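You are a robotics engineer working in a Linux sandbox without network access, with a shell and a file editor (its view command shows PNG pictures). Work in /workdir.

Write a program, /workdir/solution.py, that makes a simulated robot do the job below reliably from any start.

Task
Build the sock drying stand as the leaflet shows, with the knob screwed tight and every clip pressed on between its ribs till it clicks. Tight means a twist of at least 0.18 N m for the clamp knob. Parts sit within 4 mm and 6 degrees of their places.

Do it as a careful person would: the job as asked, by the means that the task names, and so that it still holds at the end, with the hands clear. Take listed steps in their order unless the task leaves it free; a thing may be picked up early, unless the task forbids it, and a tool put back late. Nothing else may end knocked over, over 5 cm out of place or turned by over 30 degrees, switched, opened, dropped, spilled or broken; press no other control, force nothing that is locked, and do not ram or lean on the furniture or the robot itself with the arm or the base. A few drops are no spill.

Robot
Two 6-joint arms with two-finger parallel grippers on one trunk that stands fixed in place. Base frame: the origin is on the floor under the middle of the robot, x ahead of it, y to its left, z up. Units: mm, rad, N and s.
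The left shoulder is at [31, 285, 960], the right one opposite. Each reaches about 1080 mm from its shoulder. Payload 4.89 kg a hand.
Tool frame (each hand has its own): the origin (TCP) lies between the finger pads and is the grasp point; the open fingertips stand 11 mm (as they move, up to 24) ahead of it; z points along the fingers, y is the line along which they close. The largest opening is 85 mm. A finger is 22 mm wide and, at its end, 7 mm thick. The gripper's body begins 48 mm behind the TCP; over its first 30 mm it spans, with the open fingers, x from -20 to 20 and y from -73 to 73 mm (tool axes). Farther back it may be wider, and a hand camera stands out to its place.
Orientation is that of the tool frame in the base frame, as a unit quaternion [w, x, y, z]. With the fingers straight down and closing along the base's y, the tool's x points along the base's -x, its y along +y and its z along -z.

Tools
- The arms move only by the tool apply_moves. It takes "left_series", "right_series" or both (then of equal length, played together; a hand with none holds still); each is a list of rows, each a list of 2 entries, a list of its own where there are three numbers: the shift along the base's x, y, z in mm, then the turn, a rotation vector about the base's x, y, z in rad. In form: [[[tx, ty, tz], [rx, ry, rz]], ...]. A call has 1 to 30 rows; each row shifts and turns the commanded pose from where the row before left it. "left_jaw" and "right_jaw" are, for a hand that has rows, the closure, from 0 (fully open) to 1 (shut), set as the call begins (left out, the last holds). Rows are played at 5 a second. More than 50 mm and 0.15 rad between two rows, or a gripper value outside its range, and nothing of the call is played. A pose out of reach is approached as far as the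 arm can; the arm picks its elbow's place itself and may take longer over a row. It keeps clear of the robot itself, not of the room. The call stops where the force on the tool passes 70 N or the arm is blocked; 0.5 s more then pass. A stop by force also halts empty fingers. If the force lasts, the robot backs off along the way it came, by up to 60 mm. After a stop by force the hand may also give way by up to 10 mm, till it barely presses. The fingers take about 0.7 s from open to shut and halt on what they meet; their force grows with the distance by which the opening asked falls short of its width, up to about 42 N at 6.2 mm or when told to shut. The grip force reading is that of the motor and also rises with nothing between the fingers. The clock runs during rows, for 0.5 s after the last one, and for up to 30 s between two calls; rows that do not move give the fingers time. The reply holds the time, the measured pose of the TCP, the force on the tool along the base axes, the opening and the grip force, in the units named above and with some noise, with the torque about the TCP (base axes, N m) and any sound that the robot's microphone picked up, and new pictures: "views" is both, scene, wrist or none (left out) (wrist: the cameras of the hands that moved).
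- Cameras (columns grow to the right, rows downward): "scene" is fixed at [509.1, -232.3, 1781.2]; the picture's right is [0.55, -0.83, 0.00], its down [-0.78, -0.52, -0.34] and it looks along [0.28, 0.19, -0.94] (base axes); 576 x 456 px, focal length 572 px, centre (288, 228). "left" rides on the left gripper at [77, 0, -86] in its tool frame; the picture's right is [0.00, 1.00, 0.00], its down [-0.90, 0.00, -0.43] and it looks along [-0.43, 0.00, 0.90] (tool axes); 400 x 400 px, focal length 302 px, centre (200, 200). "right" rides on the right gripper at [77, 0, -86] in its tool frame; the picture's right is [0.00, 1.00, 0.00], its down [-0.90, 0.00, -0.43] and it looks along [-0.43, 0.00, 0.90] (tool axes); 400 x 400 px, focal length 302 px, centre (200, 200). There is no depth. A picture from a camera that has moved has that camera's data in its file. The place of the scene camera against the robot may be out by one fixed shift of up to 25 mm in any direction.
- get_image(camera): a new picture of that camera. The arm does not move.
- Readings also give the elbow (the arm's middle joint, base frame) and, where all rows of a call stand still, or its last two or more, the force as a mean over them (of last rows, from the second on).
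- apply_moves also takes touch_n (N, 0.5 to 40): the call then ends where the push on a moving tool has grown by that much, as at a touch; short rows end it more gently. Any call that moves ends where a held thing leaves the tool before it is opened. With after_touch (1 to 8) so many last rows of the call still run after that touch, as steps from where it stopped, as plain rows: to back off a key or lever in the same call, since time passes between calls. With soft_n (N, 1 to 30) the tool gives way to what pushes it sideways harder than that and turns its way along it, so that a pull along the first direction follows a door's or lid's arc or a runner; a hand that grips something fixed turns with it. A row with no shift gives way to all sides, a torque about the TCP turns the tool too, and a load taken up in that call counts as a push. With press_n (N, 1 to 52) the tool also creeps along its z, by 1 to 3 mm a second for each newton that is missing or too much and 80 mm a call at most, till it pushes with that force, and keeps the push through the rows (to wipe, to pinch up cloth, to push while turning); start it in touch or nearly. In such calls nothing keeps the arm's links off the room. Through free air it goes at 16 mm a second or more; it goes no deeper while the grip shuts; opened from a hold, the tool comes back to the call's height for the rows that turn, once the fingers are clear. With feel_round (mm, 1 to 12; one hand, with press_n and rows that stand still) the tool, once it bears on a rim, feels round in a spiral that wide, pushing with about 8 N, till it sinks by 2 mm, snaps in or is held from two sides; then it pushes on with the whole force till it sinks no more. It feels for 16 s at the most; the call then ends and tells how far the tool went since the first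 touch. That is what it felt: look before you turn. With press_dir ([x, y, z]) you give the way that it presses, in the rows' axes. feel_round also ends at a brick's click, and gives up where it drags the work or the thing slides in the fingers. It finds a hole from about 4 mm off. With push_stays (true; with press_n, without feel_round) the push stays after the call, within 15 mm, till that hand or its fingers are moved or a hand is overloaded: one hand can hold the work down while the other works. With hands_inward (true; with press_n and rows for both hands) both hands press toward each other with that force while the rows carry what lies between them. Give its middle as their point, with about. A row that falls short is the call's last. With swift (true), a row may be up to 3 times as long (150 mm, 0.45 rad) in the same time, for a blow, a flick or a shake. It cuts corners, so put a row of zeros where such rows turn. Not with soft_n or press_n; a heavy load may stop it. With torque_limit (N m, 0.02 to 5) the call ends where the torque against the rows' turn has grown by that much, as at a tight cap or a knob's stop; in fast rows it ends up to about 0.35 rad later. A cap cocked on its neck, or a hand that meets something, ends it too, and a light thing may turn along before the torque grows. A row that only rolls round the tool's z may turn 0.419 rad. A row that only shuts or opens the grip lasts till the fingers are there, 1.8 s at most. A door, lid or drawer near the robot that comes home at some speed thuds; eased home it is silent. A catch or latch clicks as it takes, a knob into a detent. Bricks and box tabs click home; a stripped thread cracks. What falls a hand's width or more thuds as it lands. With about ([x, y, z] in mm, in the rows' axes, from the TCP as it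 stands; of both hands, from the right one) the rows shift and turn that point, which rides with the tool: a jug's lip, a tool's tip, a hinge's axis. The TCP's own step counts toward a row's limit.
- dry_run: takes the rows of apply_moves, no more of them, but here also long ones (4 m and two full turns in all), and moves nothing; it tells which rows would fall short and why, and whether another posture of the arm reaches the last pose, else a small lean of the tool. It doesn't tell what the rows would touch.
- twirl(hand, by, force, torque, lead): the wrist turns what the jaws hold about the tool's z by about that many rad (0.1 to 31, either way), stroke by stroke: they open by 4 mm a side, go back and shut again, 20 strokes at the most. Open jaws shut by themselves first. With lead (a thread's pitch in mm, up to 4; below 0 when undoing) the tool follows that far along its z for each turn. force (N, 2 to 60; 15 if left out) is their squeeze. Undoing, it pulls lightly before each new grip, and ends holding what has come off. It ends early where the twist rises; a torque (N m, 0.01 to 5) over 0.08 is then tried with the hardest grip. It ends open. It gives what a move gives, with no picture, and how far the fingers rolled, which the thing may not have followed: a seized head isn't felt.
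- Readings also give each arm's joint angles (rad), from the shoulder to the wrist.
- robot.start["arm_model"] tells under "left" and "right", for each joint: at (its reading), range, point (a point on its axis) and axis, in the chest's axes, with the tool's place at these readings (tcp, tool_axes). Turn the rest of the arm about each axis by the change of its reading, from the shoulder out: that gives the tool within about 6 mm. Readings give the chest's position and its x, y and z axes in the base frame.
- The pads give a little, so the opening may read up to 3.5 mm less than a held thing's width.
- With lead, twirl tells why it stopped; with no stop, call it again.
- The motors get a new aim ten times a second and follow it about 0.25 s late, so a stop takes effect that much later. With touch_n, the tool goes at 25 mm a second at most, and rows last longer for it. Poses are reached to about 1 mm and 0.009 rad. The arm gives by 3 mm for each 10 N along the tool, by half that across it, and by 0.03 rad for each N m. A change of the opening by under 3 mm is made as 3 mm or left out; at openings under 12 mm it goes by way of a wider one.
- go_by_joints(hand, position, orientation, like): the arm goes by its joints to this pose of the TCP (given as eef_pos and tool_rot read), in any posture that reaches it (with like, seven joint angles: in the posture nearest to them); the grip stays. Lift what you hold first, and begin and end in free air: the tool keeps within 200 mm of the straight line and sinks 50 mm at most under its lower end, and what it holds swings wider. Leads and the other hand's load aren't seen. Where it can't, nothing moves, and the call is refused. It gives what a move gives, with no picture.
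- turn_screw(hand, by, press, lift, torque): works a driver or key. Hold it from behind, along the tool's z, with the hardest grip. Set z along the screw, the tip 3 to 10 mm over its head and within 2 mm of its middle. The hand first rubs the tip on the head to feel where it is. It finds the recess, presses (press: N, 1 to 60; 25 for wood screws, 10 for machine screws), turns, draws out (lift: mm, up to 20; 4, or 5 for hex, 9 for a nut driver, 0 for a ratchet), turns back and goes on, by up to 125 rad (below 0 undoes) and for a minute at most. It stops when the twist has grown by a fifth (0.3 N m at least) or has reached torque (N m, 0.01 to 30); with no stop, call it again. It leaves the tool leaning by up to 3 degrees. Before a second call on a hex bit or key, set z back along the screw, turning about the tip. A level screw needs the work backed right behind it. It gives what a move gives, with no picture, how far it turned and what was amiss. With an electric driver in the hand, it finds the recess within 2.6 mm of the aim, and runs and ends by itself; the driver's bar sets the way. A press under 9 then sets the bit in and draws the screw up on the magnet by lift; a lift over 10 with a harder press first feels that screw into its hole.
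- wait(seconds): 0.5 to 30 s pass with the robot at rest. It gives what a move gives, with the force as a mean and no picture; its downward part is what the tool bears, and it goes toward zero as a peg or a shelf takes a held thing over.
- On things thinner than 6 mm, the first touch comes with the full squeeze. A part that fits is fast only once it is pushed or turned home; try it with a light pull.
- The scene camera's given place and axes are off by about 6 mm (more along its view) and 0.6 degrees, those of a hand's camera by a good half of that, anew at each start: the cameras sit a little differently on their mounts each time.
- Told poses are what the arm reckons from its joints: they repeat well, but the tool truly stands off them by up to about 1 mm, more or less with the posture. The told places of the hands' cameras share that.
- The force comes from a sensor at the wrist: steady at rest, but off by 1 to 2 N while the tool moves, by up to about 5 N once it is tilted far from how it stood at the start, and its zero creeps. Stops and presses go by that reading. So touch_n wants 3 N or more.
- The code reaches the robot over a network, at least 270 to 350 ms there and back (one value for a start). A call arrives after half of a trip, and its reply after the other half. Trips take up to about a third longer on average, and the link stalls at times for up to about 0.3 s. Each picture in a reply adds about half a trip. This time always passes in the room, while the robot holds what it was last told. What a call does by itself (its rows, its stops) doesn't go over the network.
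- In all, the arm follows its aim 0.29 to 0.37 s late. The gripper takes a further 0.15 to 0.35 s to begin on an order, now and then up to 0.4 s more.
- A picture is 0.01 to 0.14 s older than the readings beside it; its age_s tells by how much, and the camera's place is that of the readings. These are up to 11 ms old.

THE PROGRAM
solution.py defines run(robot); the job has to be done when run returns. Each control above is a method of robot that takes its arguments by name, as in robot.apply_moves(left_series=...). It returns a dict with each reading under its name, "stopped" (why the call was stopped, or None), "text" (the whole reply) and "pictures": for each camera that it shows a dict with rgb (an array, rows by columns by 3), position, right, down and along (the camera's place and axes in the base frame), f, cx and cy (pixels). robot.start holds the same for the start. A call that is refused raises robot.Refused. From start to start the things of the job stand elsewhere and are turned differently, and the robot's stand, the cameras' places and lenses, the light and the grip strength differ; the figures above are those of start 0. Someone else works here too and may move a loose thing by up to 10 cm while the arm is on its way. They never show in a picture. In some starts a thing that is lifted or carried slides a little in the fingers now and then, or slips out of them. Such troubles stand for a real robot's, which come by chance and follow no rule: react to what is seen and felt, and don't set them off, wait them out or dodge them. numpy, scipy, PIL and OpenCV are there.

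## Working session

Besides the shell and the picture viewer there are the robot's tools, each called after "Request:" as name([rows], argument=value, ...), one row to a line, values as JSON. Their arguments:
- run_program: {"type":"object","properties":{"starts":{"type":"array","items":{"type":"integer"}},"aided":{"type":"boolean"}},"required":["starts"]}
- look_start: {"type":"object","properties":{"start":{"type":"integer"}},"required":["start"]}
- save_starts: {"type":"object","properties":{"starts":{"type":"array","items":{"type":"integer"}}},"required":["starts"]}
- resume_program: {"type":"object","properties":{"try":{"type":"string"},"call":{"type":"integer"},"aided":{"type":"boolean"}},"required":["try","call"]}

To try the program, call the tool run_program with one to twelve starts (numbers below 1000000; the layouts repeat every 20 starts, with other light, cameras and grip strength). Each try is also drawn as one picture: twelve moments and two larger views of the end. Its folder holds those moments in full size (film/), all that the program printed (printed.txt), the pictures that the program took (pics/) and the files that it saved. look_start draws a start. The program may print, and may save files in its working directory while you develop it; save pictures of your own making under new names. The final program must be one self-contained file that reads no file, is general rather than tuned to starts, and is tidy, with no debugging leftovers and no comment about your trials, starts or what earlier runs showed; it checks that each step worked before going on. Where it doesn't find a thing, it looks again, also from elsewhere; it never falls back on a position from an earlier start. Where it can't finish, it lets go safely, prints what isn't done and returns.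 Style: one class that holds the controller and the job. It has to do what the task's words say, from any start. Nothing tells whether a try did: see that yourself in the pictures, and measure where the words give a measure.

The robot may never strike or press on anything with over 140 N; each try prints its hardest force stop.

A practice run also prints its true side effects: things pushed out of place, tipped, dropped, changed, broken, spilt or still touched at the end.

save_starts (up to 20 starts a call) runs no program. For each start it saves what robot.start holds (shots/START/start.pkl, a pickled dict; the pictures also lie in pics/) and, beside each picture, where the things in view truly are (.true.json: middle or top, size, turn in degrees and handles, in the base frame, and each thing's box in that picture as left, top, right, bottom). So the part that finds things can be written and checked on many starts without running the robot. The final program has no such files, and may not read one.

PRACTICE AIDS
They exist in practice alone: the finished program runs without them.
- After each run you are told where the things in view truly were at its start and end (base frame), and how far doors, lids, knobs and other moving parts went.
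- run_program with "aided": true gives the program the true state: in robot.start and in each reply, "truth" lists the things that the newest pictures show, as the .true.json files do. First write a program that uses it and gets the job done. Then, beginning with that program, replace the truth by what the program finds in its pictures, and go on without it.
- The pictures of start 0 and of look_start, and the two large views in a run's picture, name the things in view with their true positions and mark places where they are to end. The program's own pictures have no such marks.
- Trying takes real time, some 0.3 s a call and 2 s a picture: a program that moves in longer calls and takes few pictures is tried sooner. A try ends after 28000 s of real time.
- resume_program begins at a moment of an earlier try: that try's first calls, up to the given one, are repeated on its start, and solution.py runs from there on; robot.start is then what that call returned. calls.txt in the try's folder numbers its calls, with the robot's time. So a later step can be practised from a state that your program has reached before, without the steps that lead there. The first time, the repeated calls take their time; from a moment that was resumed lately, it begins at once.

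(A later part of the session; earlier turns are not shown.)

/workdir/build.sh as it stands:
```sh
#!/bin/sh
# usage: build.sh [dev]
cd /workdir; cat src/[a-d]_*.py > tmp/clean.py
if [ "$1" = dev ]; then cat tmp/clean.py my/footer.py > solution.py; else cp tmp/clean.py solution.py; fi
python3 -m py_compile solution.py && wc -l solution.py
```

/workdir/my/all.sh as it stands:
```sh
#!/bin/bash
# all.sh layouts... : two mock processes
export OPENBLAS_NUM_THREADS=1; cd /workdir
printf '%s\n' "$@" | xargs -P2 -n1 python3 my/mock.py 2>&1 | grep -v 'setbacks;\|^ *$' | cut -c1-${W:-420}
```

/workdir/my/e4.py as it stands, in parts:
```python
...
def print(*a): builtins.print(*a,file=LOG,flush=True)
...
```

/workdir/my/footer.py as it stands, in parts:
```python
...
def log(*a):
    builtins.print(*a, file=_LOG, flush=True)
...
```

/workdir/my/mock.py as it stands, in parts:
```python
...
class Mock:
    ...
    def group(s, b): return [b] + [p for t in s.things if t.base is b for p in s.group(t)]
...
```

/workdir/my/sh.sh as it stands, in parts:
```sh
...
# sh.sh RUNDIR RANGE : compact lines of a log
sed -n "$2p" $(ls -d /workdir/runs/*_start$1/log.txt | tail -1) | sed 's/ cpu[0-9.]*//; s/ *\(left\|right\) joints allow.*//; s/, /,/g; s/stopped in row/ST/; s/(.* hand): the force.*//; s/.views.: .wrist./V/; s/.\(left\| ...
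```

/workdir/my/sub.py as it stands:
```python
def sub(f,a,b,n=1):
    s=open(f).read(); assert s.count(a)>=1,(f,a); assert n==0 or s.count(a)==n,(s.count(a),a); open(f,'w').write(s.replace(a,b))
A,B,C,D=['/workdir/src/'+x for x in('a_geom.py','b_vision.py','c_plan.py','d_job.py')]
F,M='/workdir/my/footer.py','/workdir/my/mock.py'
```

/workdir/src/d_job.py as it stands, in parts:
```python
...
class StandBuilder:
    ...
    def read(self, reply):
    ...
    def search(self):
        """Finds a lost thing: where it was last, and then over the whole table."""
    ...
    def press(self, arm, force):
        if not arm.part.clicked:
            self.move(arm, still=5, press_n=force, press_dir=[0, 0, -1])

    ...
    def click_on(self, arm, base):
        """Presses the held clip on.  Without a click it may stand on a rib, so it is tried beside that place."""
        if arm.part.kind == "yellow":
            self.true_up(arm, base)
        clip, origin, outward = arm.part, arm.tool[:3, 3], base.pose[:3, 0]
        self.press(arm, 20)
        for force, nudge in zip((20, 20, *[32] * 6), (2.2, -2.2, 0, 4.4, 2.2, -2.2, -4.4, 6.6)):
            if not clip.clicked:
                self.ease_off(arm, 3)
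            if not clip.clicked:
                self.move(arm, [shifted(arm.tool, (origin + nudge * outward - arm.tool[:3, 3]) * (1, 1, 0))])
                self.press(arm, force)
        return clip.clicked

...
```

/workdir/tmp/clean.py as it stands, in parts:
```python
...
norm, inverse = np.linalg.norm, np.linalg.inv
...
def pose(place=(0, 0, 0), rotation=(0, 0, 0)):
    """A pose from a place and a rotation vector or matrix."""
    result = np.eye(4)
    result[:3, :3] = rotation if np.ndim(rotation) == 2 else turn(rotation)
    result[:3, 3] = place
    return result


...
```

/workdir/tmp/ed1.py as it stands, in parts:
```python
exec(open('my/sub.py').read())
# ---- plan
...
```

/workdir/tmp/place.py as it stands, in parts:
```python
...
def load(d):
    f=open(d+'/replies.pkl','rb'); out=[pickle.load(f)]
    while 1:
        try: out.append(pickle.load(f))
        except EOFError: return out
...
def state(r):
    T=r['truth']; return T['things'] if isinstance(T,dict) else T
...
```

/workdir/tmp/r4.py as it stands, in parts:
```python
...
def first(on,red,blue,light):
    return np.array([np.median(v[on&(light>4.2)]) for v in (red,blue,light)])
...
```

```bash
cd /workdir && awk '/#254 /,/#283 /' runs/025_start439/log.txt | grep -v "refit" | sed 's/  right joints.*//; s/cpu[0-9.]* //' | cut -c1-150 | head -40; echo; awk '/#213 /,/#252 /' runs/025_start443/log.txt | grep -v "refit" | sed 's/  right joints.*//; s/cpu[0-9.]* //' | cut -c1-150 | head -52
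```

```text
    #254 t746.1 r n3 {} p[830.0, -71.5, 1042.9] F[0.0, 0.2, 0.1] Tz-0.01 o21.3 g41.8
    #255 t747.9 r n4 {'touch_n': 4.5} p[829.1, -71.7, 1032.1] F[-0.1, 0.3, 0.2] Tz-0.01 o21.3 g41.7
    #256 t753.2 r n22 {'touch_n': 4.5} p[831.1, -71.0, 983.4] F[0.7, 0.1, 3.8] Tz-0.01 o21.3 g41.4
  push_home yellow@[834.0, -72.0, 920.0] -> True err[0.7, 4.6, -70.0] yaw167/-14.0 tilt0/1
    #257 t754.6 r n2 {} p[830.7, -71.2, 983.2] F[0.9, 0.0, 3.3] Tz-0.02 o21.3 g41.3
    #258 t756.5 r n5 {'press_n': 20, 'press_dir': [0, 0, -1]} p[830.6, -71.5, 980.3] F[-1.2, -0.5, 18.0] Tz0.02 o21.3 g41.8
    #259 t757.9 r n2 {} p[830.6, -71.2, 982.4] F[0.1, 0.2, 0.0] Tz-0.02 o21.3 g41.7
    #260 t759.3 r n2 {} p[832.4, -72.1, 982.7] F[-0.1, 0.4, -0.3] Tz-0.03 o21.3 g42.1
    #261 t761.3 r n5 {'press_n': 20, 'press_dir': [0, 0, -1]} p[832.7, -72.2, 980.0] F[2.3, -0.1, 20.0] Tz-0.01 o21.3 g41.1
    #262 t762.7 r n2 {} p[832.3, -72.4, 983.2] F[0.0, 0.1, -0.4] Tz0.0 o21.3 g41.4
    #263 t764.1 r n2 {} p[828.6, -70.4, 983.8] F[0.4, 0.2, 0.2] Tz-0.02 o21.3 g42.4
    #264 t766.0 r n5 {'press_n': 20, 'press_dir': [0, 0, -1]} p[829.0, -70.4, 979.9] F[-0.4, -0.5, 17.8] Tz0.01 o21.3 g41.4
    #265 t767.4 r n2 {} p[828.8, -70.4, 982.4] F[-0.3, 0.0, -0.2] Tz0.0 o21.3 g42.2
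    #266 t768.8 r n2 {} p[830.0, -71.3, 982.6] F[0.0, -0.2, -0.2] Tz0.0 o21.3 g41.9
    #267 t770.8 r n5 {'press_n': 32, 'press_dir': [0, 0, -1]} p[830.4, -70.9, 979.4] F[-1.6, -1.0, 29.1] Tz0.04 o21.3 g41.4
    #268 t772.1 r n2 {} p[830.6, -70.9, 982.1] F[0.3, -0.5, 0.9] Tz-0.02 o21.3 g41.4
    #269 t773.5 r n2 {} p[834.6, -72.3, 982.2] F[-0.6, 0.5, 0.2] Tz-0.03 o21.3 g42.0
    #270 t775.5 r n5 {'press_n': 32, 'press_dir': [0, 0, -1]} p[835.4, -72.1, 979.2] F[-1.5, -0.9, 28.3] Tz0.05 o21.3 g42.2
    #271 t776.8 r n2 {} p[834.8, -72.8, 981.4] F[0.6, 0.1, 1.4] Tz-0.02 o21.3 g41.5
    #272 t778.2 r n2 {} p[833.3, -71.4, 981.5] F[0.7, -0.1, 2.1] Tz-0.02 o21.3 g41.5
    #273 t780.2 r n5 {'press_n': 32, 'press_dir': [0, 0, -1]} p[833.5, -71.2, 978.8] F[2.0, -0.7, 29.9] Tz0.0 o21.3 g41.8
    #274 t781.6 r n2 {} p[832.4, -71.4, 982.0] F[-0.2, 0.3, 0.0] Tz-0.02 o21.3 g41.7
    #275 t782.9 r n2 {} p[829.2, -70.7, 982.5] F[0.1, -0.1, -0.3] Tz-0.01 o21.3 g41.9
    #276 t784.9 r n5 {'press_n': 32, 'press_dir': [0, 0, -1]} p[829.6, -70.7, 978.9] F[0.6, -0.6, 28.6] Tz0.0 o21.3 g41.8
    #277 t786.3 r n2 {} p[828.8, -70.9, 981.2] F[0.8, 0.0, 2.0] Tz-0.03 o21.3 g41.9
    #278 t787.6 r n2 {} p[826.8, -70.2, 981.3] F[1.6, -0.4, 2.5] Tz-0.02 o21.3 g41.5
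    #279 t789.6 r n5 {'press_n': 32, 'press_dir': [0, 0, -1]} p[827.0, -69.8, 978.9] F[1.5, -1.3, 29.0] Tz0.01 o21.3 g42.0
    #280 t791.0 r n2 {} p[826.7, -70.2, 981.4] F[0.3, 0.1, 1.3] Tz-0.02 o21.3 g41.4
    #281 t792.3 r n2 {} p[837.0, -73.2, 980.4] F[-0.4, 0.0, -0.1] Tz0.01 o21.3 g42.4
    #282 t794.3 r n5 {'press_n': 32, 'press_dir': [0, 0, -1]} p[837.4, -72.7, 975.1] F[0.1, -1.1, 27.1] Tz0.05 o21.3 g41.5
  click_on yellow@[841.0, -73.0, 912.0] arm@[727.0, -48.0, 954.0] -> True err[7.3, 2.9, -78.3] yaw167/-14.0 tilt1/1
    #283 t796.9 r n1 {'right_jaw': 0.54} p[837.6, -72.1, 976.0] F[-0.4, 0.0, 0.1] Tz-0.01 o39.1 g0.0

    #213 t643.7 r n3 {} p[789.5, 110.2, 1042.8] F[-0.3, -1.9, -0.2] Tz0.1 o21.2 g35.8
    #214 t645.6 r n4 {'touch_n': 4.5} p[788.9, 109.9, 1031.6] F[-0.2, -1.3, 1.3] Tz0.09 o21.2 g36.0
    #215 t647.6 r n22 {'touch_n': 4.5} p[788.7, 111.1, 1029.4] F[0.2, -1.1, 1.9] Tz0.1 o21.2 g35.7 stopped in row 6 (right hand): the force on the too
    #216 t653.7 r n25 {'touch_n': 4.5} p[789.6, 109.7, 981.3] F[0.8, 0.1, 3.7] Tz0.11 o21.2 g35.7
  push_home yellow@[792.0, 118.0, 919.0] -> True err[-0.4, -4.4, -71.2] yaw76/-104.0 tilt0/0
    #217 t655.1 r n2 {} p[789.6, 109.7, 981.3] F[0.6, -0.1, 3.5] Tz0.1 o21.2 g36.2
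    #218 t657.1 r n5 {'press_n': 20, 'press_dir': [0, 0, -1]} p[789.9, 110.0, 979.9] F[1.7, 0.6, 19.7] Tz0.12 o21.2 g35.6
    #219 t658.6 r n2 {} p[789.7, 109.9, 982.9] F[0.0, -1.8, 0.2] Tz0.08 o21.2 g36.0
    #220 t660.0 r n2 {} p[789.2, 111.5, 983.2] F[-0.2, -1.7, 0.0] Tz0.09 o21.2 g35.6
    #221 t662.0 r n5 {'press_n': 20, 'press_dir': [0, 0, -1]} p[790.4, 112.2, 980.0] F[0.5, 1.6, 18.7] Tz0.07 o21.2 g35.8
    #222 t663.5 r n2 {} p[789.5, 111.9, 982.0] F[0.0, -1.8, -0.2] Tz0.1 o21.2 g35.9
    #223 t664.9 r n2 {} p[789.3, 107.6, 982.5] F[0.0, -0.9, 0.5] Tz0.08 o21.2 g35.8
    #224 t666.9 r n5 {'press_n': 20, 'press_dir': [0, 0, -1]} p[789.1, 108.0, 980.1] F[1.0, 2.6, 19.4] Tz0.05 o21.2 g36.1
    #225 t668.4 r n2 {} p[789.4, 107.3, 982.9] F[-0.4, -1.5, -0.3] Tz0.05 o21.2 g35.7
    #226 t669.8 r n2 {} p[788.8, 109.2, 982.6] F[-0.4, -1.6, -0.2] Tz0.05 o21.2 g35.8
    #227 t671.8 r n5 {'press_n': 32, 'press_dir': [0, 0, -1]} p[789.7, 109.7, 979.2] F[1.1, 0.2, 29.4] Tz0.08 o21.2 g35.8
    #228 t673.3 r n2 {} p[789.6, 109.9, 981.5] F[-0.5, -1.5, 0.4] Tz0.06 o21.2 g36.0
    #229 t674.7 r n2 {} p[790.1, 113.6, 982.2] F[-0.2, -2.0, 0.2] Tz0.08 o21.2 g35.8
    #230 t676.7 r n5 {'press_n': 32, 'press_dir': [0, 0, -1]} p[790.6, 113.7, 979.0] F[-1.2, -1.5, 29.4] Tz0.07 o21.2 g35.8
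    #231 t678.2 r n2 {} p[790.7, 113.5, 981.0] F[-0.1, -1.2, 0.8] Tz0.08 o21.2 g35.7
    #232 t679.6 r n2 {} p[790.2, 112.2, 981.4] F[0.0, -1.6, 0.7] Tz0.09 o21.2 g35.7
    #233 t681.6 r n5 {'press_n': 32, 'press_dir': [0, 0, -1]} p[790.0, 112.5, 978.9] F[0.5, 0.3, 29.7] Tz0.08 o21.2 g35.7
    #234 t683.1 r n2 {} p[789.5, 111.9, 981.3] F[0.4, -1.6, 0.8] Tz0.12 o21.2 g35.3
    #235 t684.7 r n2 {} p[789.3, 108.0, 981.3] F[-0.1, -0.8, 1.1] Tz0.07 o21.2 g35.4
    #236 t686.7 r n5 {'press_n': 32, 'press_dir': [0, 0, -1]} p[789.7, 107.9, 979.0] F[-0.5, -0.5, 29.6] Tz0.07 o21.2 g35.4
    #237 t688.1 r n2 {} p[789.0, 107.9, 981.4] F[0.1, -0.9, 0.2] Tz0.09 o21.2 g35.6
    #238 t689.6 r n2 {} p[788.8, 105.7, 981.7] F[0.0, -1.6, 0.0] Tz0.1 o21.2 g36.3
    #239 t691.6 r n5 {'press_n': 32, 'press_dir': [0, 0, -1]} p[789.0, 105.5, 979.0] F[-1.0, 0.8, 30.2] Tz0.06 o21.2 g35.6
    #240 t693.0 r n2 {} p[788.3, 105.5, 981.4] F[0.6, -2.1, 0.4] Tz0.14 o21.2 g35.0
    #241 t694.5 r n2 {} p[791.0, 116.2, 981.7] F[-0.1, -2.2, -0.3] Tz0.07 o21.2 g35.8
    #242 t696.5 r n5 {'press_n': 32, 'press_dir': [0, 0, -1]} p[791.8, 116.0, 978.0] F[-0.8, 0.9, 28.5] Tz0.06 o21.2 g35.7
  click_on yellow@[794.0, 124.0, 916.0] arm@[764.0, 14.0, 954.0] -> False err[2.2, 2.1, -74.4] yaw76/-104.0 tilt1/0
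    #243 t697.9 r n2 {} p[791.9, 115.9, 979.2] F[1.1, -0.4, 3.2] Tz0.11 o21.2 g36.0
    #244 t702.1 r n16 {'touch_n': 4.5} p[791.4, 115.7, 1048.8] F[0.6, -1.7, -0.8] Tz0.12 o21.2 g35.8
    #245 t704.0 r n4 {'views': 'wrist'} p[789.0, 110.4, 1055.2] F[0.0, -1.2, -0.3] Tz0.08 o21.2 g35.5
  see_held yellow@[791.0, 117.0, 993.0] -> None err[1.0, 0.6, -1.5] yaw75/-105.0 tilt2/5
    #246 t706.1 r n3 {} p[788.4, 112.8, 1040.2] F[0.2, -1.7, 0.2] Tz0.11 o21.2 g36.0
    #247 t707.9 r n4 {'touch_n': 4.5} p[788.9, 113.0, 1030.1] F[0.5, -1.1, 1.3] Tz0.13 o21.2 g36.0
    #248 t710.0 r n22 {'touch_n': 4.5} p[788.9, 112.9, 1028.5] F[-0.1, -1.5, 0.1] Tz0.08 o21.2 g35.8 stopped in row 6 (right hand): the force on the t
    #249 t713.0 r n25 {'touch_n': 4.5} p[787.1, 112.6, 1028.1] F[0.3, -1.6, 1.6] Tz0.13 o21.2 g36.3 stopped in row 11 (right hand): the force on the t
    #250 t719.1 r n25 {'touch_n': 4.5} p[790.7, 113.1, 981.0] F[0.5, -0.8, 1.7] Tz0.12 o21.2 g36.0 stopped in row 25 (right hand): the force on the to
  push_home yellow@[793.0, 122.0, 919.0] -> True err[2.6, 4.5, -75.5] yaw76/-105.0 tilt0/5
    #251 t720.5 r n2 {} p[790.1, 113.0, 981.1] F[0.5, -1.1, 1.6] Tz0.1 o21.2 g35.6
    #252 t722.6 r n5 {'press_n': 20, 'press_dir': [0, 0, -1]} p[790.3, 116.6, 976.4] F[2.8, 7.4, 15.6] Tz0.13 o21.2 g35.3
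```

```bash
cd /workdir && export OPENBLAS_NUM_THREADS=1 && cat > tmp/pl8.py <<'E'
import sys,glob,re,numpy as np,collections
runs=sys.argv[1:]; sys.argv=sys.argv[:1]
exec(open('tmp/place.py').read().split('for run in')[0])
rows=[]
for d in [d for run in runs for d in sorted(glob.glob(f'runs/{run}_start*'))]:
    rs=load(d); L=open(d+'/log.txt').read().split('\n'); n=0; S={}; last={}
    for k,r in enumerate(rs):
        for t in state(r) if r.get('truth') else []:
            if 'foot' in t['name']: last['foot']=np.array(t['centre'])
            if 'hub' in t['name']: last['hub']=np.array(t['centre'])
        S[k]=dict(last)
    for l in L:
        if m:=re.match(r'\s+#(\d+)',l): n=int(m.group(1))
        if l.startswith('  see_held'): view=n
        if l.startswith('  push_home') and ('blue' in l or 'yellow' in l): t0=n; p0=np.array(eval(re.search(r'@(\[.*?\])',l).group(1)))
        if l.startswith('  click_on'):
            h='left' if 'left_series' in rs[n]['args'] else 'right'
            k=next((k for k in range(n,len(rs)) if 'belief' in rs[k]),None)
            if k is None: continue
            B=rs[k]['belief']; foot=next(a for kk,a,b in B if kk=='foot')[:3,3]; hub=next(a for kk,a,b in B if kk=='hub')[:3,3]
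            out=(p0-foot)*(1,1,0); out/=np.linalg.norm(out); R=72.4 if 'blue' in l else 128.4
            P=lambda k:np.array(rs[k][h+'_eef_pos'])
            pr=[k for k in range(t0+1,n+1) if 'press_n' in rs[k]['args']]
            rows.append((d[5:],l.split()[1][0],len(pr),'True' in l,(p0-foot)@out-R,(P(n)-P(t0))@out,(hub-foot)@out,(S[view]['hub']-S[view]['foot'])@out,[round(float((P(k)-P(t0))@out),1) for k in pr],(p0-S[n]['foot'])@out-R))
for kind in 'by':
    for c in (0,1,2,3):
        A=np.array([r[4:8]+r[9:] for r in rows if r[1]==kind and min(r[2],3)==c])
        if len(A): print(kind,c,len(A),'aim-foot,moved,hub-foot,true lean,aim-truefoot',A.mean(0).round(1),A.std(0).round(1))
for r in rows:
    if r[2]>1: print(r[0],r[1],r[2],r[3],'aim%+.1f moved%+.1f click%+.1f lean%+.1f/%+.1f'%(r[4],r[5],r[4]+r[5],r[6],r[7]),r[8][-3:])
E
python tmp/pl8.py 021 023 024 025 | cut -c1-130 | head -70
```

```text
b 0 56 aim-foot,moved,hub-foot,true lean,aim-truefoot [ 0.2  0.  -0.4 -0.1  0.1] [1.6 0.  1.5 0.5 1.2]
b 1 115 aim-foot,moved,hub-foot,true lean,aim-truefoot [-0.3  1.3 -0.8 -0.  -0.3] [1.7 0.5 1.6 0.5 1.5]
b 2 13 aim-foot,moved,hub-foot,true lean,aim-truefoot [-2.8  3.5 -2.4 -0.9 -3.2] [1.9 0.5 1.7 0.9 1.6]
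b 3 4 aim-foot,moved,hub-foot,true lean,aim-truefoot [-1.4  1.8 -1.3 -1.  -1.3] [2.6 1.6 2.  0.6 2.3]
y 0 16 aim-foot,moved,hub-foot,true lean,aim-truefoot [ 0.2 -0.1 -0.7 -0.4  0.3] [1.9 0.2 2.1 1.3 1.7]
y 1 158 aim-foot,moved,hub-foot,true lean,aim-truefoot [-1.1  2.4 -1.9 -1.4 -1.1] [2.3 0.5 2.1 1.6 2.1]
y 2 4 aim-foot,moved,hub-foot,true lean,aim-truefoot [-3.4  4.9 -3.3 -1.5 -3.4] [1.9 0.4 1.5 1.5 1.8]
y 3 13 aim-foot,moved,hub-foot,true lean,aim-truefoot [-3.2  5.5 -3.5 -2.3 -2.8] [2.9 2.3 2.4 1.8 2.8]
021_start354 b 2 True aim-5.7 moved+4.8 click-0.9 lean-5.5/-1.0 [1.7, 4.8]
021_start357 b 2 True aim-2.3 moved+3.4 click+1.0 lean-1.5/-1.0 [0.4, 3.4]
021_start357 y 6 True aim-4.1 moved+5.4 click+1.3 lean-4.3/-3.2 [0.4, 4.4, 5.4]
021_start361 b 2 True aim-3.2 moved+3.8 click+0.6 lean-2.1/+0.0 [0.7, 3.8]
021_start363 y 9 False aim-3.4 moved+7.1 click+3.7 lean-2.8/-2.9 [2.5, 0.7, 7.1]
021_start363 y 9 True aim-3.2 moved+6.2 click+3.0 lean-3.3/-3.1 [2.6, -0.2, 6.2]
023_start412 b 2 True aim-6.7 moved+3.5 click-3.2 lean-5.9/-2.2 [0.8, 3.5]
023_start413 b 2 True aim-1.3 moved+3.8 click+2.5 lean-1.3/-1.0 [1.5, 3.8]
023_start415 b 2 True aim-2.1 moved+3.1 click+1.0 lean-2.8/+0.0 [-0.0, 3.1]
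023_start416 b 4 True aim-3.9 moved+1.8 click-2.1 lean-2.6/-1.0 [2.2, -0.8, 1.8]
023_start416 y 9 False aim-4.3 moved+6.9 click+2.5 lean-4.1/-3.1 [2.9, 0.5, 6.9]
023_start416 y 6 True aim+3.9 moved+5.8 click+9.7 lean+2.2/+3.1 [-0.7, 5.1, 5.8]
023_start418 b 2 True aim+0.5 moved+3.1 click+3.5 lean+0.6/+0.0 [1.6, 3.1]
023_start420 y 5 True aim-9.2 moved+8.3 click-0.9 lean-8.4/-3.2 [-1.4, 0.7, 8.3]
024_start412 y 2 True aim-3.0 moved+4.4 click+1.3 lean-2.8/+0.0 [0.7, 4.4]
024_start422 b 2 True aim-3.4 moved+3.8 click+0.4 lean-3.0/+0.0 [2.1, 3.8]
024_start422 y 3 True aim-4.5 moved+0.9 click-3.6 lean-4.8/-2.1 [1.1, 3.3, 0.9]
024_start424 y 6 True aim-2.2 moved+6.6 click+4.4 lean-2.2/-1.9 [2.5, 4.8, 6.6]
024_start426 b 2 True aim-3.4 moved+3.7 click+0.3 lean-2.4/-2.2 [0.8, 3.7]
024_start427 b 2 True aim-4.4 moved+2.7 click-1.7 lean-3.8/+0.0 [1.2, 2.7]
024_start427 y 2 True aim-6.3 moved+4.7 click-1.6 lean-5.9/+0.0 [0.3, 4.7]
024_start431 b 7 True aim+2.6 moved-0.8 click+1.8 lean+0.8/-1.0 [8.6, 6.2, -0.8]
024_start433 b 6 True aim-3.6 moved+3.3 click-0.3 lean-3.8/-1.9 [1.1, 6.8, 3.3]
024_start433 b 2 True aim-1.9 moved+2.9 click+1.0 lean-1.4/-2.2 [1.1, 2.9]
024_start434 y 2 True aim-0.9 moved+4.9 click+4.0 lean-1.7/-2.9 [0.7, 4.9]
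025_start435 y 6 True aim-3.3 moved+5.3 click+2.0 lean-3.6/-3.2 [-0.4, 4.5, 5.3]
025_start436 y 3 True aim+0.5 moved-0.1 click+0.5 lean-0.9/+0.0 [3.3, 3.0, -0.1]
025_start439 y 9 True aim-4.5 moved+6.5 click+2.0 lean-5.7/-3.1 [-1.5, -4.3, 6.5]
025_start440 b 2 True aim-0.8 moved+2.9 click+2.1 lean-0.8/+0.0 [0.6, 2.9]
025_start441 b 2 True aim-2.2 moved+3.7 click+1.5 lean-1.8/-1.9 [2.0, 3.7]
025_start442 y 5 True aim-3.7 moved+6.0 click+2.2 lean-4.5/-4.1 [0.6, 1.4, 6.0]
025_start443 y 9 False aim-3.0 moved+6.6 click+3.6 lean-2.8/-2.9 [-1.7, -4.2, 6.6]
025_start445 y 2 True aim-3.5 moved+5.5 click+2.0 lean-2.9/-2.9 [0.8, 5.5]
025_start446 b 4 True aim-0.6 moved+2.8 click+2.1 lean+0.3/-0.2 [3.6, 0.6, 2.8]
```

```bash
cd /workdir && export OPENBLAS_NUM_THREADS=1 && cp tmp/src_024/*.py src/ && python - <<'E'
exec(open('my/sub.py').read())
sub(D,'''        """Presses the held clip on.  Without a click it may stand on a rib, so it is tried beside that place."""
        clip, origin, outward = arm.part, arm.tool[:3, 3], base.pose[:3, 0]
        self.press(arm, 20)
        for force, nudge in zip((20, 20, *[32] * 6), (2.2, -2.2, 0, 4.4, 2.2, -2.2, -4.4, 6.6)):
''','''        """Presses the held clip on.  Without a click it may stand on a rib, so it is tried beside that place.

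        The push leans the stand over in its play, which takes the slot outward; it is sought there first.
        """
        clip, origin, outward = arm.part, arm.tool[:3, 3], base.pose[:3, 0]
        lean = 5.4 if clip.kind == "yellow" else 2.2
        nudges = lean, lean - 2.2, lean + 2.2, -2.2
        self.press(arm, 20)
        for force, nudge in (*itertools.product((20, 32), nudges), (32, 0.5), (32, -4.4)):
''')
E
sed -n '/def click_on/,/return clip.clicked/p' src/d_job.py; ./build.sh dev && awk 'length>120' src/*.py; timeout 550 my/all.sh 0:1 3:1 6:1 9:1 2>&1 | cut -c1-200 | tail -12
```

```text
    def click_on(self, arm, base):
        """Presses the held clip on.  Without a click it may stand on a rib, so it is tried beside that place.

        The push leans the stand over in its play, which takes the slot outward; it is sought there first.
        """
        clip, origin, outward = arm.part, arm.tool[:3, 3], base.pose[:3, 0]
        lean = 5.4 if clip.kind == "yellow" else 2.2
        nudges = lean, lean - 2.2, lean + 2.2, -2.2
        self.press(arm, 20)
        for force, nudge in (*itertools.product((20, 32), nudges), (32, 0.5), (32, -4.4)):
            if not clip.clicked:
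                self.ease_off(arm, 3)
            if not clip.clicked:
                self.move(arm, [shifted(arm.tool, (origin + nudge * outward - arm.tool[:3, 3]) * (1, 1, 0))])
                self.press(arm, force)
        return clip.clicked
2154 solution.py
== 3:1: built 15/15 screw 37.8 stops 30 presses 69 sim 1014s wall 32s  
== 0:1: built 15/15 screw 37.8 stops 30 presses 13 sim 852s wall 46s  
== 6:1: built 15/15 screw 37.8 stops 31 presses 69 sim 1060s wall 39s  
== 9:1: built 15/15 screw 37.8 stops 23 presses 8 sim 877s wall 44s  
```

```bash
cd /workdir && for s in 435 442 443 445 446; do echo "== $s"; grep -v "refit\|see_held" runs/025_start$s/log.txt | sed 's/  \(right\|left\) joints.*//; s/cpu[0-9.]* //' | grep -B5 -m1 '^!! Setback' | cut -c1-165; done
```

```text
== 435
    #39 t129.7 r n13 {} p[519.9, -449.9, 1049.5] F[-0.2, 0.0, 0.0] Tz0.0 o76.1 g0.0
    #40 t133.4 l n13 {'views': 'wrist', 'left_jaw': 0.65} p[892.7, 364.3, 831.2] F[-0.2, 0.5, 0.7] Tz0.02 o30.0 g0.0
take left arm@[885.0, 385.0, 760.0] .
    #41 t137.2 l n13 {'touch_n': 4.5} p[888.1, 356.3, 787.3] F[0.8, -0.1, 1.3] Tz0.0 o30.0 g0.0 stopped in row 13 (left hand): the force on the tool changed by as mu
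    #42 t138.8 l n3 {} p[888.8, 356.7, 832.4] F[0.4, 0.2, 0.4] Tz-0.02 o30.0 g0.0
!! Setback: the fingers did not get the arm.
== 442
    #176 t532.7 r n13 {'touch_n': 4.5} p[717.1, 3.5, 1012.5] F[0.5, -0.4, 0.2] Tz0.0 o33.9 g24.9 stopped in row 10 (right hand): the force on the tool changed by as 
    #177 t535.5 r n13 {'touch_n': 4.5} p[715.8, 8.0, 1012.6] F[0.3, -0.6, 0.8] Tz0.02 o33.9 g24.8 stopped in row 9 (right hand): the force on the tool changed by as 
  push_home knob@[716.0, 8.0, 983.0] -> False err[11.0, -6.2, -20.5] yaw78/-55.0 tilt0/0
    #178 t536.9 r n2 {} p[715.8, 8.0, 1012.6] F[0.3, -0.5, 0.5] Tz0.03 o33.9 g25.2
    #179 t538.7 r n4 {'touch_n': 4.5} p[715.8, 8.2, 1027.9] F[0.0, -0.4, -0.3] Tz0.0 o33.9 g25.0
!! Setback: the knob does not go into its seat.
== 443
carry_out plan(knob@[722.0, -202.0, 740.0] up[-0.0, 0.0, 1.0] right w34.5 dir[-0.0, -0.0, -1.0] cost0.6 seat@[762.0, -3.0, 976.0])
    #95 t303.3 r n18 {'views': 'wrist', 'right_jaw': 0.38} p[721.5, -202.8, 902.2] F[-0.4, -0.1, -0.2] Tz0.01 o52.8 g0.0
take right knob@[719.0, -201.0, 740.0] .
    #96 t306.3 r n29 {'touch_n': 4.5} p[719.2, -200.9, 873.3] F[0.0, -1.1, 0.4] Tz0.01 o52.8 g0.1 stopped in row 10 (right hand): the force on the tool changed by as
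    #97 t307.9 r n3 {} p[719.4, -200.8, 901.6] F[-0.3, -0.3, -0.8] Tz-0.02 o52.8 g0.1
!! Setback: the fingers did not get the knob.
== 445
take right knob@[703.0, -442.0, 740.0] .
    #98 t319.8 r n14 {'touch_n': 4.5} p[703.4, -441.3, 770.3] F[0.0, 0.3, 0.6] Tz0.0 o52.8 g0.1
    #99 t321.8 r n1 {'right_jaw': 1.0} p[703.4, -441.3, 770.3] F[0.2, 0.2, 0.6] Tz0.0 o0.0 g30.0
    #100 t323.8 r n1 {'right_jaw': 0.38} p[703.4, -441.3, 770.3] F[0.3, 0.3, 0.8] Tz-0.01 o53.1 g0.0
    #101 t325.6 r n4 {} p[702.6, -441.6, 829.9] F[0.1, -0.1, 0.2] Tz-0.02 o53.1 g0.1
!! Setback: the fingers did not get the knob.
== 446
take left hub@[936.0, -97.0, 740.0] .
    #29 t101.4 l n22 {'touch_n': 4.5} p[932.9, -87.3, 763.9] F[-1.1, -0.4, -0.9] Tz0.12 o75.5 g0.1
    #30 t103.4 l n1 {'left_jaw': 1.0} p[933.1, -87.3, 764.7] F[-1.1, 0.0, -0.4] Tz0.09 o0.0 g18.5
    #31 t105.3 l n1 {'left_jaw': 0.11} p[932.9, -87.3, 763.9] F[-1.5, -1.3, -1.6] Tz0.19 o76.5 g0.1
    #32 t107.6 l n6 {} p[913.2, -19.3, 834.2] F[-0.9, -0.9, -1.5] Tz0.1 o76.5 g0.0
!! Setback: the fingers did not get the hub.
```

```bash
cd /workdir && export OPENBLAS_NUM_THREADS=1 && sed 's/  \(right\|left\) joints.*//; s/cpu[0-9.]* //; s/stopped in row.*//' runs/025_start442/log.txt | awk '/^carry_out plan\(knob/{p=1} p{print} /^tighten/{exit}' | grep -v "refit arm" | cut -c1-135 | awk 'NR<=26 || NR>50' | head -75
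```

```text
carry_out plan(knob@[693.0, -197.0, 740.0] up[-0.0, 0.0, 1.0] right w34.5 dir[-0.0, -0.0, -1.0] cost0.5 seat@[718.0, 5.0, 975.0])
    #107 t342.8 r n13 {'views': 'wrist', 'right_jaw': 0.38} p[693.4, -197.1, 902.1] F[-0.1, -0.5, 0.1] Tz0.01 o53.2 g0.0
  refit knob@[692.0, -199.0, 740.0] -> fit(n65 s0.95 w0.90) err[-2.2, -0.8, -0.0] yaw32/-97.0 tilt0/0
take right knob@[692.0, -199.0, 740.0] .
    #108 t349.8 r n29 {'touch_n': 4.5} p[691.6, -198.5, 769.9] F[0.3, 0.0, 0.6] Tz0.0 o53.2 g0.0
    #109 t352.0 r n1 {'right_jaw': 1.0} p[691.6, -198.5, 770.1] F[0.1, 0.4, 0.9] Tz0.02 o34.3 g24.8
seat_part right . [691.8, -198.8, 902.2] hd-92.9 up[-0.0, 0.0, -1.0]
    #110 t356.9 r n19 {'views': 'wrist'} p[704.9, 13.7, 1032.0] F[0.6, 0.2, -1.0] Tz0.01 o34.3 g24.6
  see_held knob@[705.0, 14.0, 1002.0] -> None err[0.2, -0.4, -0.1] yaw77/-53.0 tilt0/0
  refit pole@[718.0, 6.0, 752.0] -> fit(n471 s0.91 w0.90) err[-1.9, -1.0, -0.5] yaw-12/167.0 tilt0/0
  refit hub@[718.0, 6.0, 930.0] -> fit(n460 s0.92 w0.90) err[-2.0, -1.5, -0.0] yaw77/77.0 tilt0/0
    #111 t359.3 r n4 {} p[718.5, 6.4, 1019.6] F[-0.1, -0.3, -0.3] Tz0.03 o34.3 g25.0
    #112 t360.9 r n3 {'touch_n': 4.5} p[717.2, 5.5, 1015.0] F[0.1, 0.1, 0.1] Tz0.01 o34.3 g25.0
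    #113 t362.9 r n10 {'touch_n': 4.5} p[718.1, 5.3, 1013.2] F[-0.1, 0.8, 0.6] Tz0.01 o34.3 g24.5 
    #114 t365.6 r n13 {'touch_n': 4.5} p[717.6, 6.5, 1013.1] F[0.7, -0.9, 0.7] Tz0.01 o34.3 g25.0 
    #115 t368.3 r n13 {'touch_n': 4.5} p[717.5, 5.4, 1013.0] F[-0.3, 0.4, 0.7] Tz0.03 o34.3 g25.3 
    #116 t371.1 r n13 {'touch_n': 4.5} p[718.5, 5.2, 1013.2] F[0.0, -0.3, 0.4] Tz0.02 o34.3 g24.6 
    #117 t373.8 r n13 {'touch_n': 4.5} p[716.7, 6.4, 1012.9] F[-0.2, -0.2, 0.7] Tz0.02 o34.3 g24.8 
    #118 t376.5 r n13 {'touch_n': 4.5} p[719.6, 5.0, 1013.0] F[0.0, -0.4, 0.8] Tz0.02 o34.3 g25.1 
    #119 t379.4 r n13 {'touch_n': 4.5} p[719.1, 6.2, 1013.1] F[0.0, -0.1, 0.4] Tz0.01 o33.9 g25.1 
    #120 t382.1 r n13 {'touch_n': 4.5} p[715.8, 4.8, 1012.9] F[-0.3, -0.7, 1.3] Tz0.02 o33.9 g24.6 
    #121 t384.9 r n13 {'touch_n': 4.5} p[719.1, 4.2, 1012.9] F[0.3, 0.2, 0.7] Tz0.0 o33.9 g24.9 
    #122 t387.6 r n13 {'touch_n': 4.5} p[716.1, 7.2, 1012.9] F[0.1, -0.8, 0.5] Tz0.01 o33.9 g25.1 
    #123 t390.4 r n13 {'touch_n': 4.5} p[716.9, 5.1, 1012.9] F[-0.3, 0.5, 0.6] Tz0.02 o33.9 g25.0 
    #124 t393.2 r n13 {'touch_n': 4.5} p[718.4, 7.0, 1012.9] F[0.2, -0.6, 0.5] Tz0.02 o33.9 g25.1 
    #125 t395.9 r n13 {'touch_n': 4.5} p[717.5, 3.9, 1012.9] F[0.5, -0.5, 1.5] Tz0.02 o33.9 g24.8 
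    #146 t450.9 r n4 {} p[717.8, 6.0, 1019.3] F[-0.6, -0.4, -0.2] Tz0.01 o33.9 g24.8
    #147 t452.5 r n3 {'touch_n': 4.5} p[716.4, 6.1, 1015.1] F[0.0, -0.3, -0.6] Tz0.01 o33.9 g24.7
    #148 t454.6 r n10 {'touch_n': 4.5} p[718.0, 5.2, 1012.8] F[-0.4, -0.6, 0.9] Tz0.01 o33.9 g25.2 
    #149 t457.3 r n13 {'touch_n': 4.5} p[717.0, 6.4, 1012.7] F[-0.1, -0.6, 0.6] Tz0.02 o33.9 g25.1 
    #150 t460.1 r n13 {'touch_n': 4.5} p[717.1, 5.4, 1012.6] F[0.0, -0.9, 0.6] Tz0.0 o33.9 g24.8 
    #151 t462.9 r n13 {'touch_n': 4.5} p[715.3, 6.0, 1012.6] F[0.7, 0.1, 0.8] Tz0.01 o33.9 g24.9 
    #152 t465.6 r n13 {'touch_n': 4.5} p[716.2, 6.9, 1012.6] F[0.3, -0.4, 0.6] Tz0.03 o33.9 g25.3 
    #153 t468.4 r n13 {'touch_n': 4.5} p[719.0, 5.3, 1012.6] F[-0.5, -0.4, 1.2] Tz0.01 o33.9 g24.7 
    #154 t471.2 r n13 {'touch_n': 4.5} p[717.8, 6.7, 1012.7] F[0.3, -0.8, 0.7] Tz0.03 o33.9 g24.6 
    #155 t473.9 r n13 {'touch_n': 4.5} p[715.8, 5.6, 1012.7] F[0.0, -0.2, 1.4] Tz0.01 o33.9 g24.7 
    #156 t476.8 r n13 {'touch_n': 4.5} p[718.6, 4.0, 1012.7] F[0.1, -0.3, 0.6] Tz0.01 o33.9 g24.9 
    #157 t479.6 r n13 {'touch_n': 4.5} p[716.7, 4.7, 1012.8] F[0.2, -1.1, 0.4] Tz0.03 o33.9 g24.6 
    #158 t482.4 r n13 {'touch_n': 4.5} p[719.2, 6.1, 1012.8] F[0.7, -0.7, 1.0] Tz0.02 o33.9 g25.4 
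    #159 t485.1 r n13 {'touch_n': 4.5} p[715.9, 6.9, 1012.6] F[-0.2, -0.3, 0.8] Tz0.02 o33.9 g25.1 
    #160 t487.9 r n13 {'touch_n': 4.5} p[718.7, 4.7, 1013.0] F[0.2, 0.3, 1.2] Tz0.02 o33.9 g25.2 
    #161 t490.6 r n13 {'touch_n': 4.5} p[717.2, 7.5, 1012.9] F[0.4, -0.4, 0.6] Tz0.03 o33.9 g24.7 
    #162 t493.4 r n13 {'touch_n': 4.5} p[717.4, 6.2, 1012.6] F[0.2, -0.7, 1.1] Tz0.02 o33.9 g25.0 
    #163 t496.3 r n13 {'touch_n': 4.5} p[719.3, 4.4, 1012.5] F[-0.1, -0.5, 0.6] Tz0.02 o33.9 g24.7 
    #164 t499.1 r n13 {'touch_n': 4.5} p[715.0, 7.4, 1012.5] F[-0.3, -0.7, 0.5] Tz0.02 o33.9 g24.8 
    #165 t501.9 r n13 {'touch_n': 4.5} p[716.9, 4.9, 1012.7] F[0.0, -0.7, 0.2] Tz0.02 o33.9 g24.5 
    #166 t504.6 r n13 {'touch_n': 4.5} p[717.9, 4.6, 1012.8] F[-0.5, -0.7, 1.2] Tz0.02 o33.9 g24.9 
    #167 t507.4 r n13 {'touch_n': 4.5} p[716.5, 8.2, 1012.9] F[0.1, -0.3, 1.9] Tz0.03 o33.9 g24.5 
    #168 t510.2 r n13 {'touch_n': 4.5} p[716.1, 5.8, 1012.5] F[0.4, 0.0, 0.6] Tz0.02 o33.9 g24.3 
    #169 t513.0 r n13 {'touch_n': 4.5} p[718.0, 6.6, 1012.6] F[-0.5, 0.0, 1.3] Tz0.03 o33.9 g24.8 
    #170 t515.9 r n13 {'touch_n': 4.5} p[719.8, 4.0, 1012.8] F[0.2, -1.1, 1.5] Tz0.02 o33.9 g24.6 
    #171 t518.8 r n13 {'touch_n': 4.5} p[720.1, 5.4, 1012.6] F[0.5, -0.9, 0.8] Tz0.03 o33.9 g24.7 
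    #172 t521.5 r n13 {'touch_n': 4.5} p[717.8, 3.2, 1012.7] F[0.0, -0.4, 1.2] Tz0.01 o33.9 g24.3 
    #173 t524.3 r n13 {'touch_n': 4.5} p[715.3, 4.8, 1012.6] F[-0.1, -0.6, 1.3] Tz0.01 o33.9 g24.7 
    #174 t527.1 r n13 {'touch_n': 4.5} p[718.8, 7.3, 1012.5] F[0.7, -0.3, 1.1] Tz0.01 o33.9 g25.5 
    #175 t529.9 r n13 {'touch_n': 4.5} p[714.4, 7.0, 1012.7] F[0.6, -1.1, 0.8] Tz0.02 o33.9 g24.7 
    #176 t532.7 r n13 {'touch_n': 4.5} p[717.1, 3.5, 1012.5] F[0.5, -0.4, 0.2] Tz0.0 o33.9 g24.9 
    #177 t535.5 r n13 {'touch_n': 4.5} p[715.8, 8.0, 1012.6] F[0.3, -0.6, 0.8] Tz0.02 o33.9 g24.8 
  push_home knob@[716.0, 8.0, 983.0] -> False err[11.0, -6.2, -20.5] yaw78/-55.0 tilt0/0
    #178 t536.9 r n2 {} p[715.8, 8.0, 1012.6] F[0.3, -0.5, 0.5] Tz0.03 o33.9 g25.2
    #179 t538.7 r n4 {'touch_n': 4.5} p[715.8, 8.2, 1027.9] F[0.0, -0.4, -0.3] Tz0.0 o33.9 g25.0
!! Setback: the knob does not go into its seat.
put_away right
set_down right [857.2, -352.5, 740.0] hd30.0 up[0.0, 0.0, 1.0]
    #180 t542.4 r n13 {'views': 'wrist'} p[856.9, -352.1, 841.2] F[0.6, -0.3, 0.1] Tz0.03 o33.9 g24.7
  see_held knob@[856.0, -352.0, 811.0] -> None err[-1.3, 0.3, -0.6] yaw30/-104.0 tilt0/1
    #181 t547.3 r n18 {'touch_n': 4.5} p[858.3, -353.0, 769.6] F[1.3, -0.3, 0.9] Tz0.03 o33.9 g24.9 
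    #182 t548.9 r n1 {'right_jaw': 0.38} p[858.3, -352.9, 769.6] F[1.0, -0.2, 0.6] Tz0.02 o52.8 g0.1
    #183 t551.1 r n6 {'views': 'wrist'} p[858.1, -352.9, 830.0] F[-0.3, -1.0, -0.6] Tz0.01 o52.8 g0.1
  refit knob@[856.0, -353.0, 740.0] -> fit(n89 s0.96 w0.93) err[-1.8, -0.3, 0.0] yaw31/-103.0 tilt0/0
search 
  found_seated knob@[856.0, -353.0, 740.0] -> False err[-1.8, -0.3, 0.0] yaw31/-103.0 tilt0/0
    #184 t553.3 r n5 {'views': 'wrist', 'right_jaw': 0.0} p[856.3, -353.2, 961.9] F[0.0, -0.6, -0.1] Tz0.01 o85.0 g0.1
    #185 t557.5 r n14 {'views': 'wrist', 'right_jaw': 0.0} p[851.4, -302.4, 891.8] F[0.4, -2.3, -0.7] Tz-0.02 o85.0 g0.1
  second_look knob@[856.0, -353.0, 740.0] -> [855.7, -353.1, 740.0] hd30.4 up[-0.0, -0.0, 1.0] err[-2.3, -0.1, -0.0] yaw30/-103.0 tilt0
```

```bash
cd /workdir && export OPENBLAS_NUM_THREADS=1 && sed 's/  \(right\|left\) joints.*//; s/cpu[0-9.]* //; s/stopped in row.*//' runs/025_start442/log.txt | awk '/#186 /{p=1} p{print} /^tighten/{exit}' | grep -v "refit arm" | cut -c1-125 | head -40; awk '/#126 /,/#145 /' runs/025_start442/log.txt | grep -o 'p\[[^]]*\]\|err\[.*' | tr '\n' ' ' | cut -c1-900; echo; sed -n '/^def search_odds/,$p' src/c_plan.py; python - <<'E'
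import glob,re,collections
for kind in ('pole','hub','arm','knob'):
    c=[]
    for d in glob.glob('runs/02[1-5]_*'):
        try: L=open(d+'/log.txt').read().split('\n')
        except: continue
        k=0
        for l in L:
            if l.startswith('  see_held'): k=0
            if "touch_n" in l: k+=1
            if l.startswith('  push_home '+kind): c.append((k-1) if 'True' in l else -k)
    print(kind,len(c),sorted(collections.Counter(c).items()))
E
```

```text
    #186 t559.9 r n5 {'views': 'wrist', 'right_jaw': 0.38} p[855.4, -353.3, 830.4] F[0.3, -0.1, 0.2] Tz0.01 o52.5 g0.1
  refit knob@[858.0, -352.0, 740.0] -> fit(n89 s0.96 w0.89) err[-0.0, 0.6, 0.0] yaw32/-103.0 tilt0/0
take right knob@[858.0, -352.0, 740.0] .
    #187 t564.2 r n15 {'touch_n': 4.5} p[858.8, -352.0, 770.4] F[0.3, -0.2, -0.4] Tz0.03 o52.5 g0.2
    #188 t566.4 r n1 {'right_jaw': 1.0} p[858.8, -351.8, 770.6] F[0.2, -0.7, -1.0] Tz0.02 o33.6 g24.3
seat_part right . [855.7, -353.1, 842.2] hd-172.1 up[0.0, -0.0, -1.0]
    #189 t570.9 r n17 {'views': 'wrist'} p[725.8, 18.4, 1032.8] F[-0.5, 0.1, -0.4] Tz0.02 o33.6 g25.1
  see_held knob@[725.0, 18.0, 1002.0] -> None err[-1.2, -0.1, 0.4] yaw77/-57.0 tilt0/1
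  refit pole@[719.0, 7.0, 752.0] -> fit(n468 s0.93 w0.94) err[-1.5, -0.7, 0.5] yaw-13/167.0 tilt0/0
  refit hub@[718.0, 8.0, 930.0] -> fit(n456 s0.92 w0.93) err[-1.6, 0.6, -0.0] yaw77/77.0 tilt0/0
    #190 t573.0 r n4 {} p[719.7, 8.6, 1019.7] F[0.6, -0.2, 0.2] Tz0.03 o33.6 g25.4
    #191 t574.6 r n3 {'touch_n': 4.5} p[719.9, 8.4, 1015.0] F[0.2, 0.1, 0.0] Tz0.03 o33.6 g24.7
    #192 t577.5 r n10 {'touch_n': 4.5} p[719.2, 8.0, 1006.2] F[0.4, -0.3, 0.5] Tz0.02 o33.6 g25.2 
  push_home knob@[718.0, 8.0, 976.0] -> True err[-7.9, -10.5, -26.2] yaw77/-57.0 tilt0/1
    #193 t579.1 r n1 {'right_jaw': 0.38} p[719.2, 8.0, 1006.2] F[0.4, -0.1, 0.5] Tz0.02 o52.8 g0.0
    #194 t581.0 r n5 {'views': 'wrist'} p[719.6, 8.1, 1054.0] F[0.1, 0.0, -0.6] Tz0.01 o52.8 g0.0
  refit pole@[717.0, 7.0, 752.0] -> fit(n566 s0.93 w0.85) err[-2.7, -0.2, 0.5] yaw-12/167.0 tilt0/0
  refit hub@[717.0, 8.0, 930.0] -> fit(n487 s0.96 w0.94) err[-1.5, 0.1, -0.0] yaw77/77.0 tilt0/0
  fit_seated knob@[718.0, 8.0, 975.0] -> fit(n66 s0.93 w0.88) err[-1.3, 0.4, 0.5] yaw78/-58.0 tilt0/0
tighten 
p[717.1, 7.6, 1013.1] p[718.7, 3.8, 1012.9] p[716.2, 6.7, 1012.9] p[717.9, 6.1, 1012.9] p[719.8, 4.9, 1012.7] p[716.2, 5.9, 1012.9] p[718.1, 4.1, 1012.9] p[720.4, 3.7, 1012.6] p[718.6, 6.7, 1012.8] p[715.8, 6.4, 1012.9] p[719.8, 5.6, 1012.8] p[715.9, 8.4, 1012.7] p[717.3, 7.5, 1012.8] p[717.2, 4.4, 1013.0] p[714.6, 7.4, 1012.9] p[721.0, 4.7, 1012.7] p[719.5, 3.3, 1012.7] err[14.7, -10.8, -19.4] yaw78/-53.0 tilt0/0 p[719.5, 3.3, 1012.7] p[719.3, 3.2, 1027.2] p[705.7, 14.4, 1032.8] 

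def search_odds(tool, spread):
    """A grid of level offsets, and how likely a seat lies at each, for these spreads along a tool's x and y."""
    steps = np.arange(-6, 6.1, 0.25)
    offsets = box(steps, steps, (0,)).reshape(len(steps), -1, 3)
    across = unit(tool[:3, 1] * (1, 1, 0))
    distances = norm(offsets @ np.array([np.cross(across, Z), across]).T / spread, axis=-1)
    return offsets, (1 + distances ** 2 / 4) ** -3


def finished_stand(at):
    """The parts of the whole stand, with its foot in this pose."""
    things = [make_thing("foot", at)]
    for kind, where in SEATS.items():
        places = {tuple(place[:3, 3].round()): place for place in where.poses}.values()
        bases = [thing for thing in things if thing.kind == where.base]
        things += [make_thing(kind, base.pose @ place) for base in bases for place in places]
    return things
pole 49 [(-7, 1), (1, 26), (2, 12), (3, 2), (4, 1), (5, 3), (6, 2), (7, 1), (9, 1)]
hub 50 [(-31, 2), (1, 44), (2, 2), (3, 2)]
arm 193 [(-7, 2), (1, 188), (3, 2), (6, 1)]
knob 51 [(-31, 4), (1, 41), (2, 3), (3, 1), (4, 1), (20, 1)]
```

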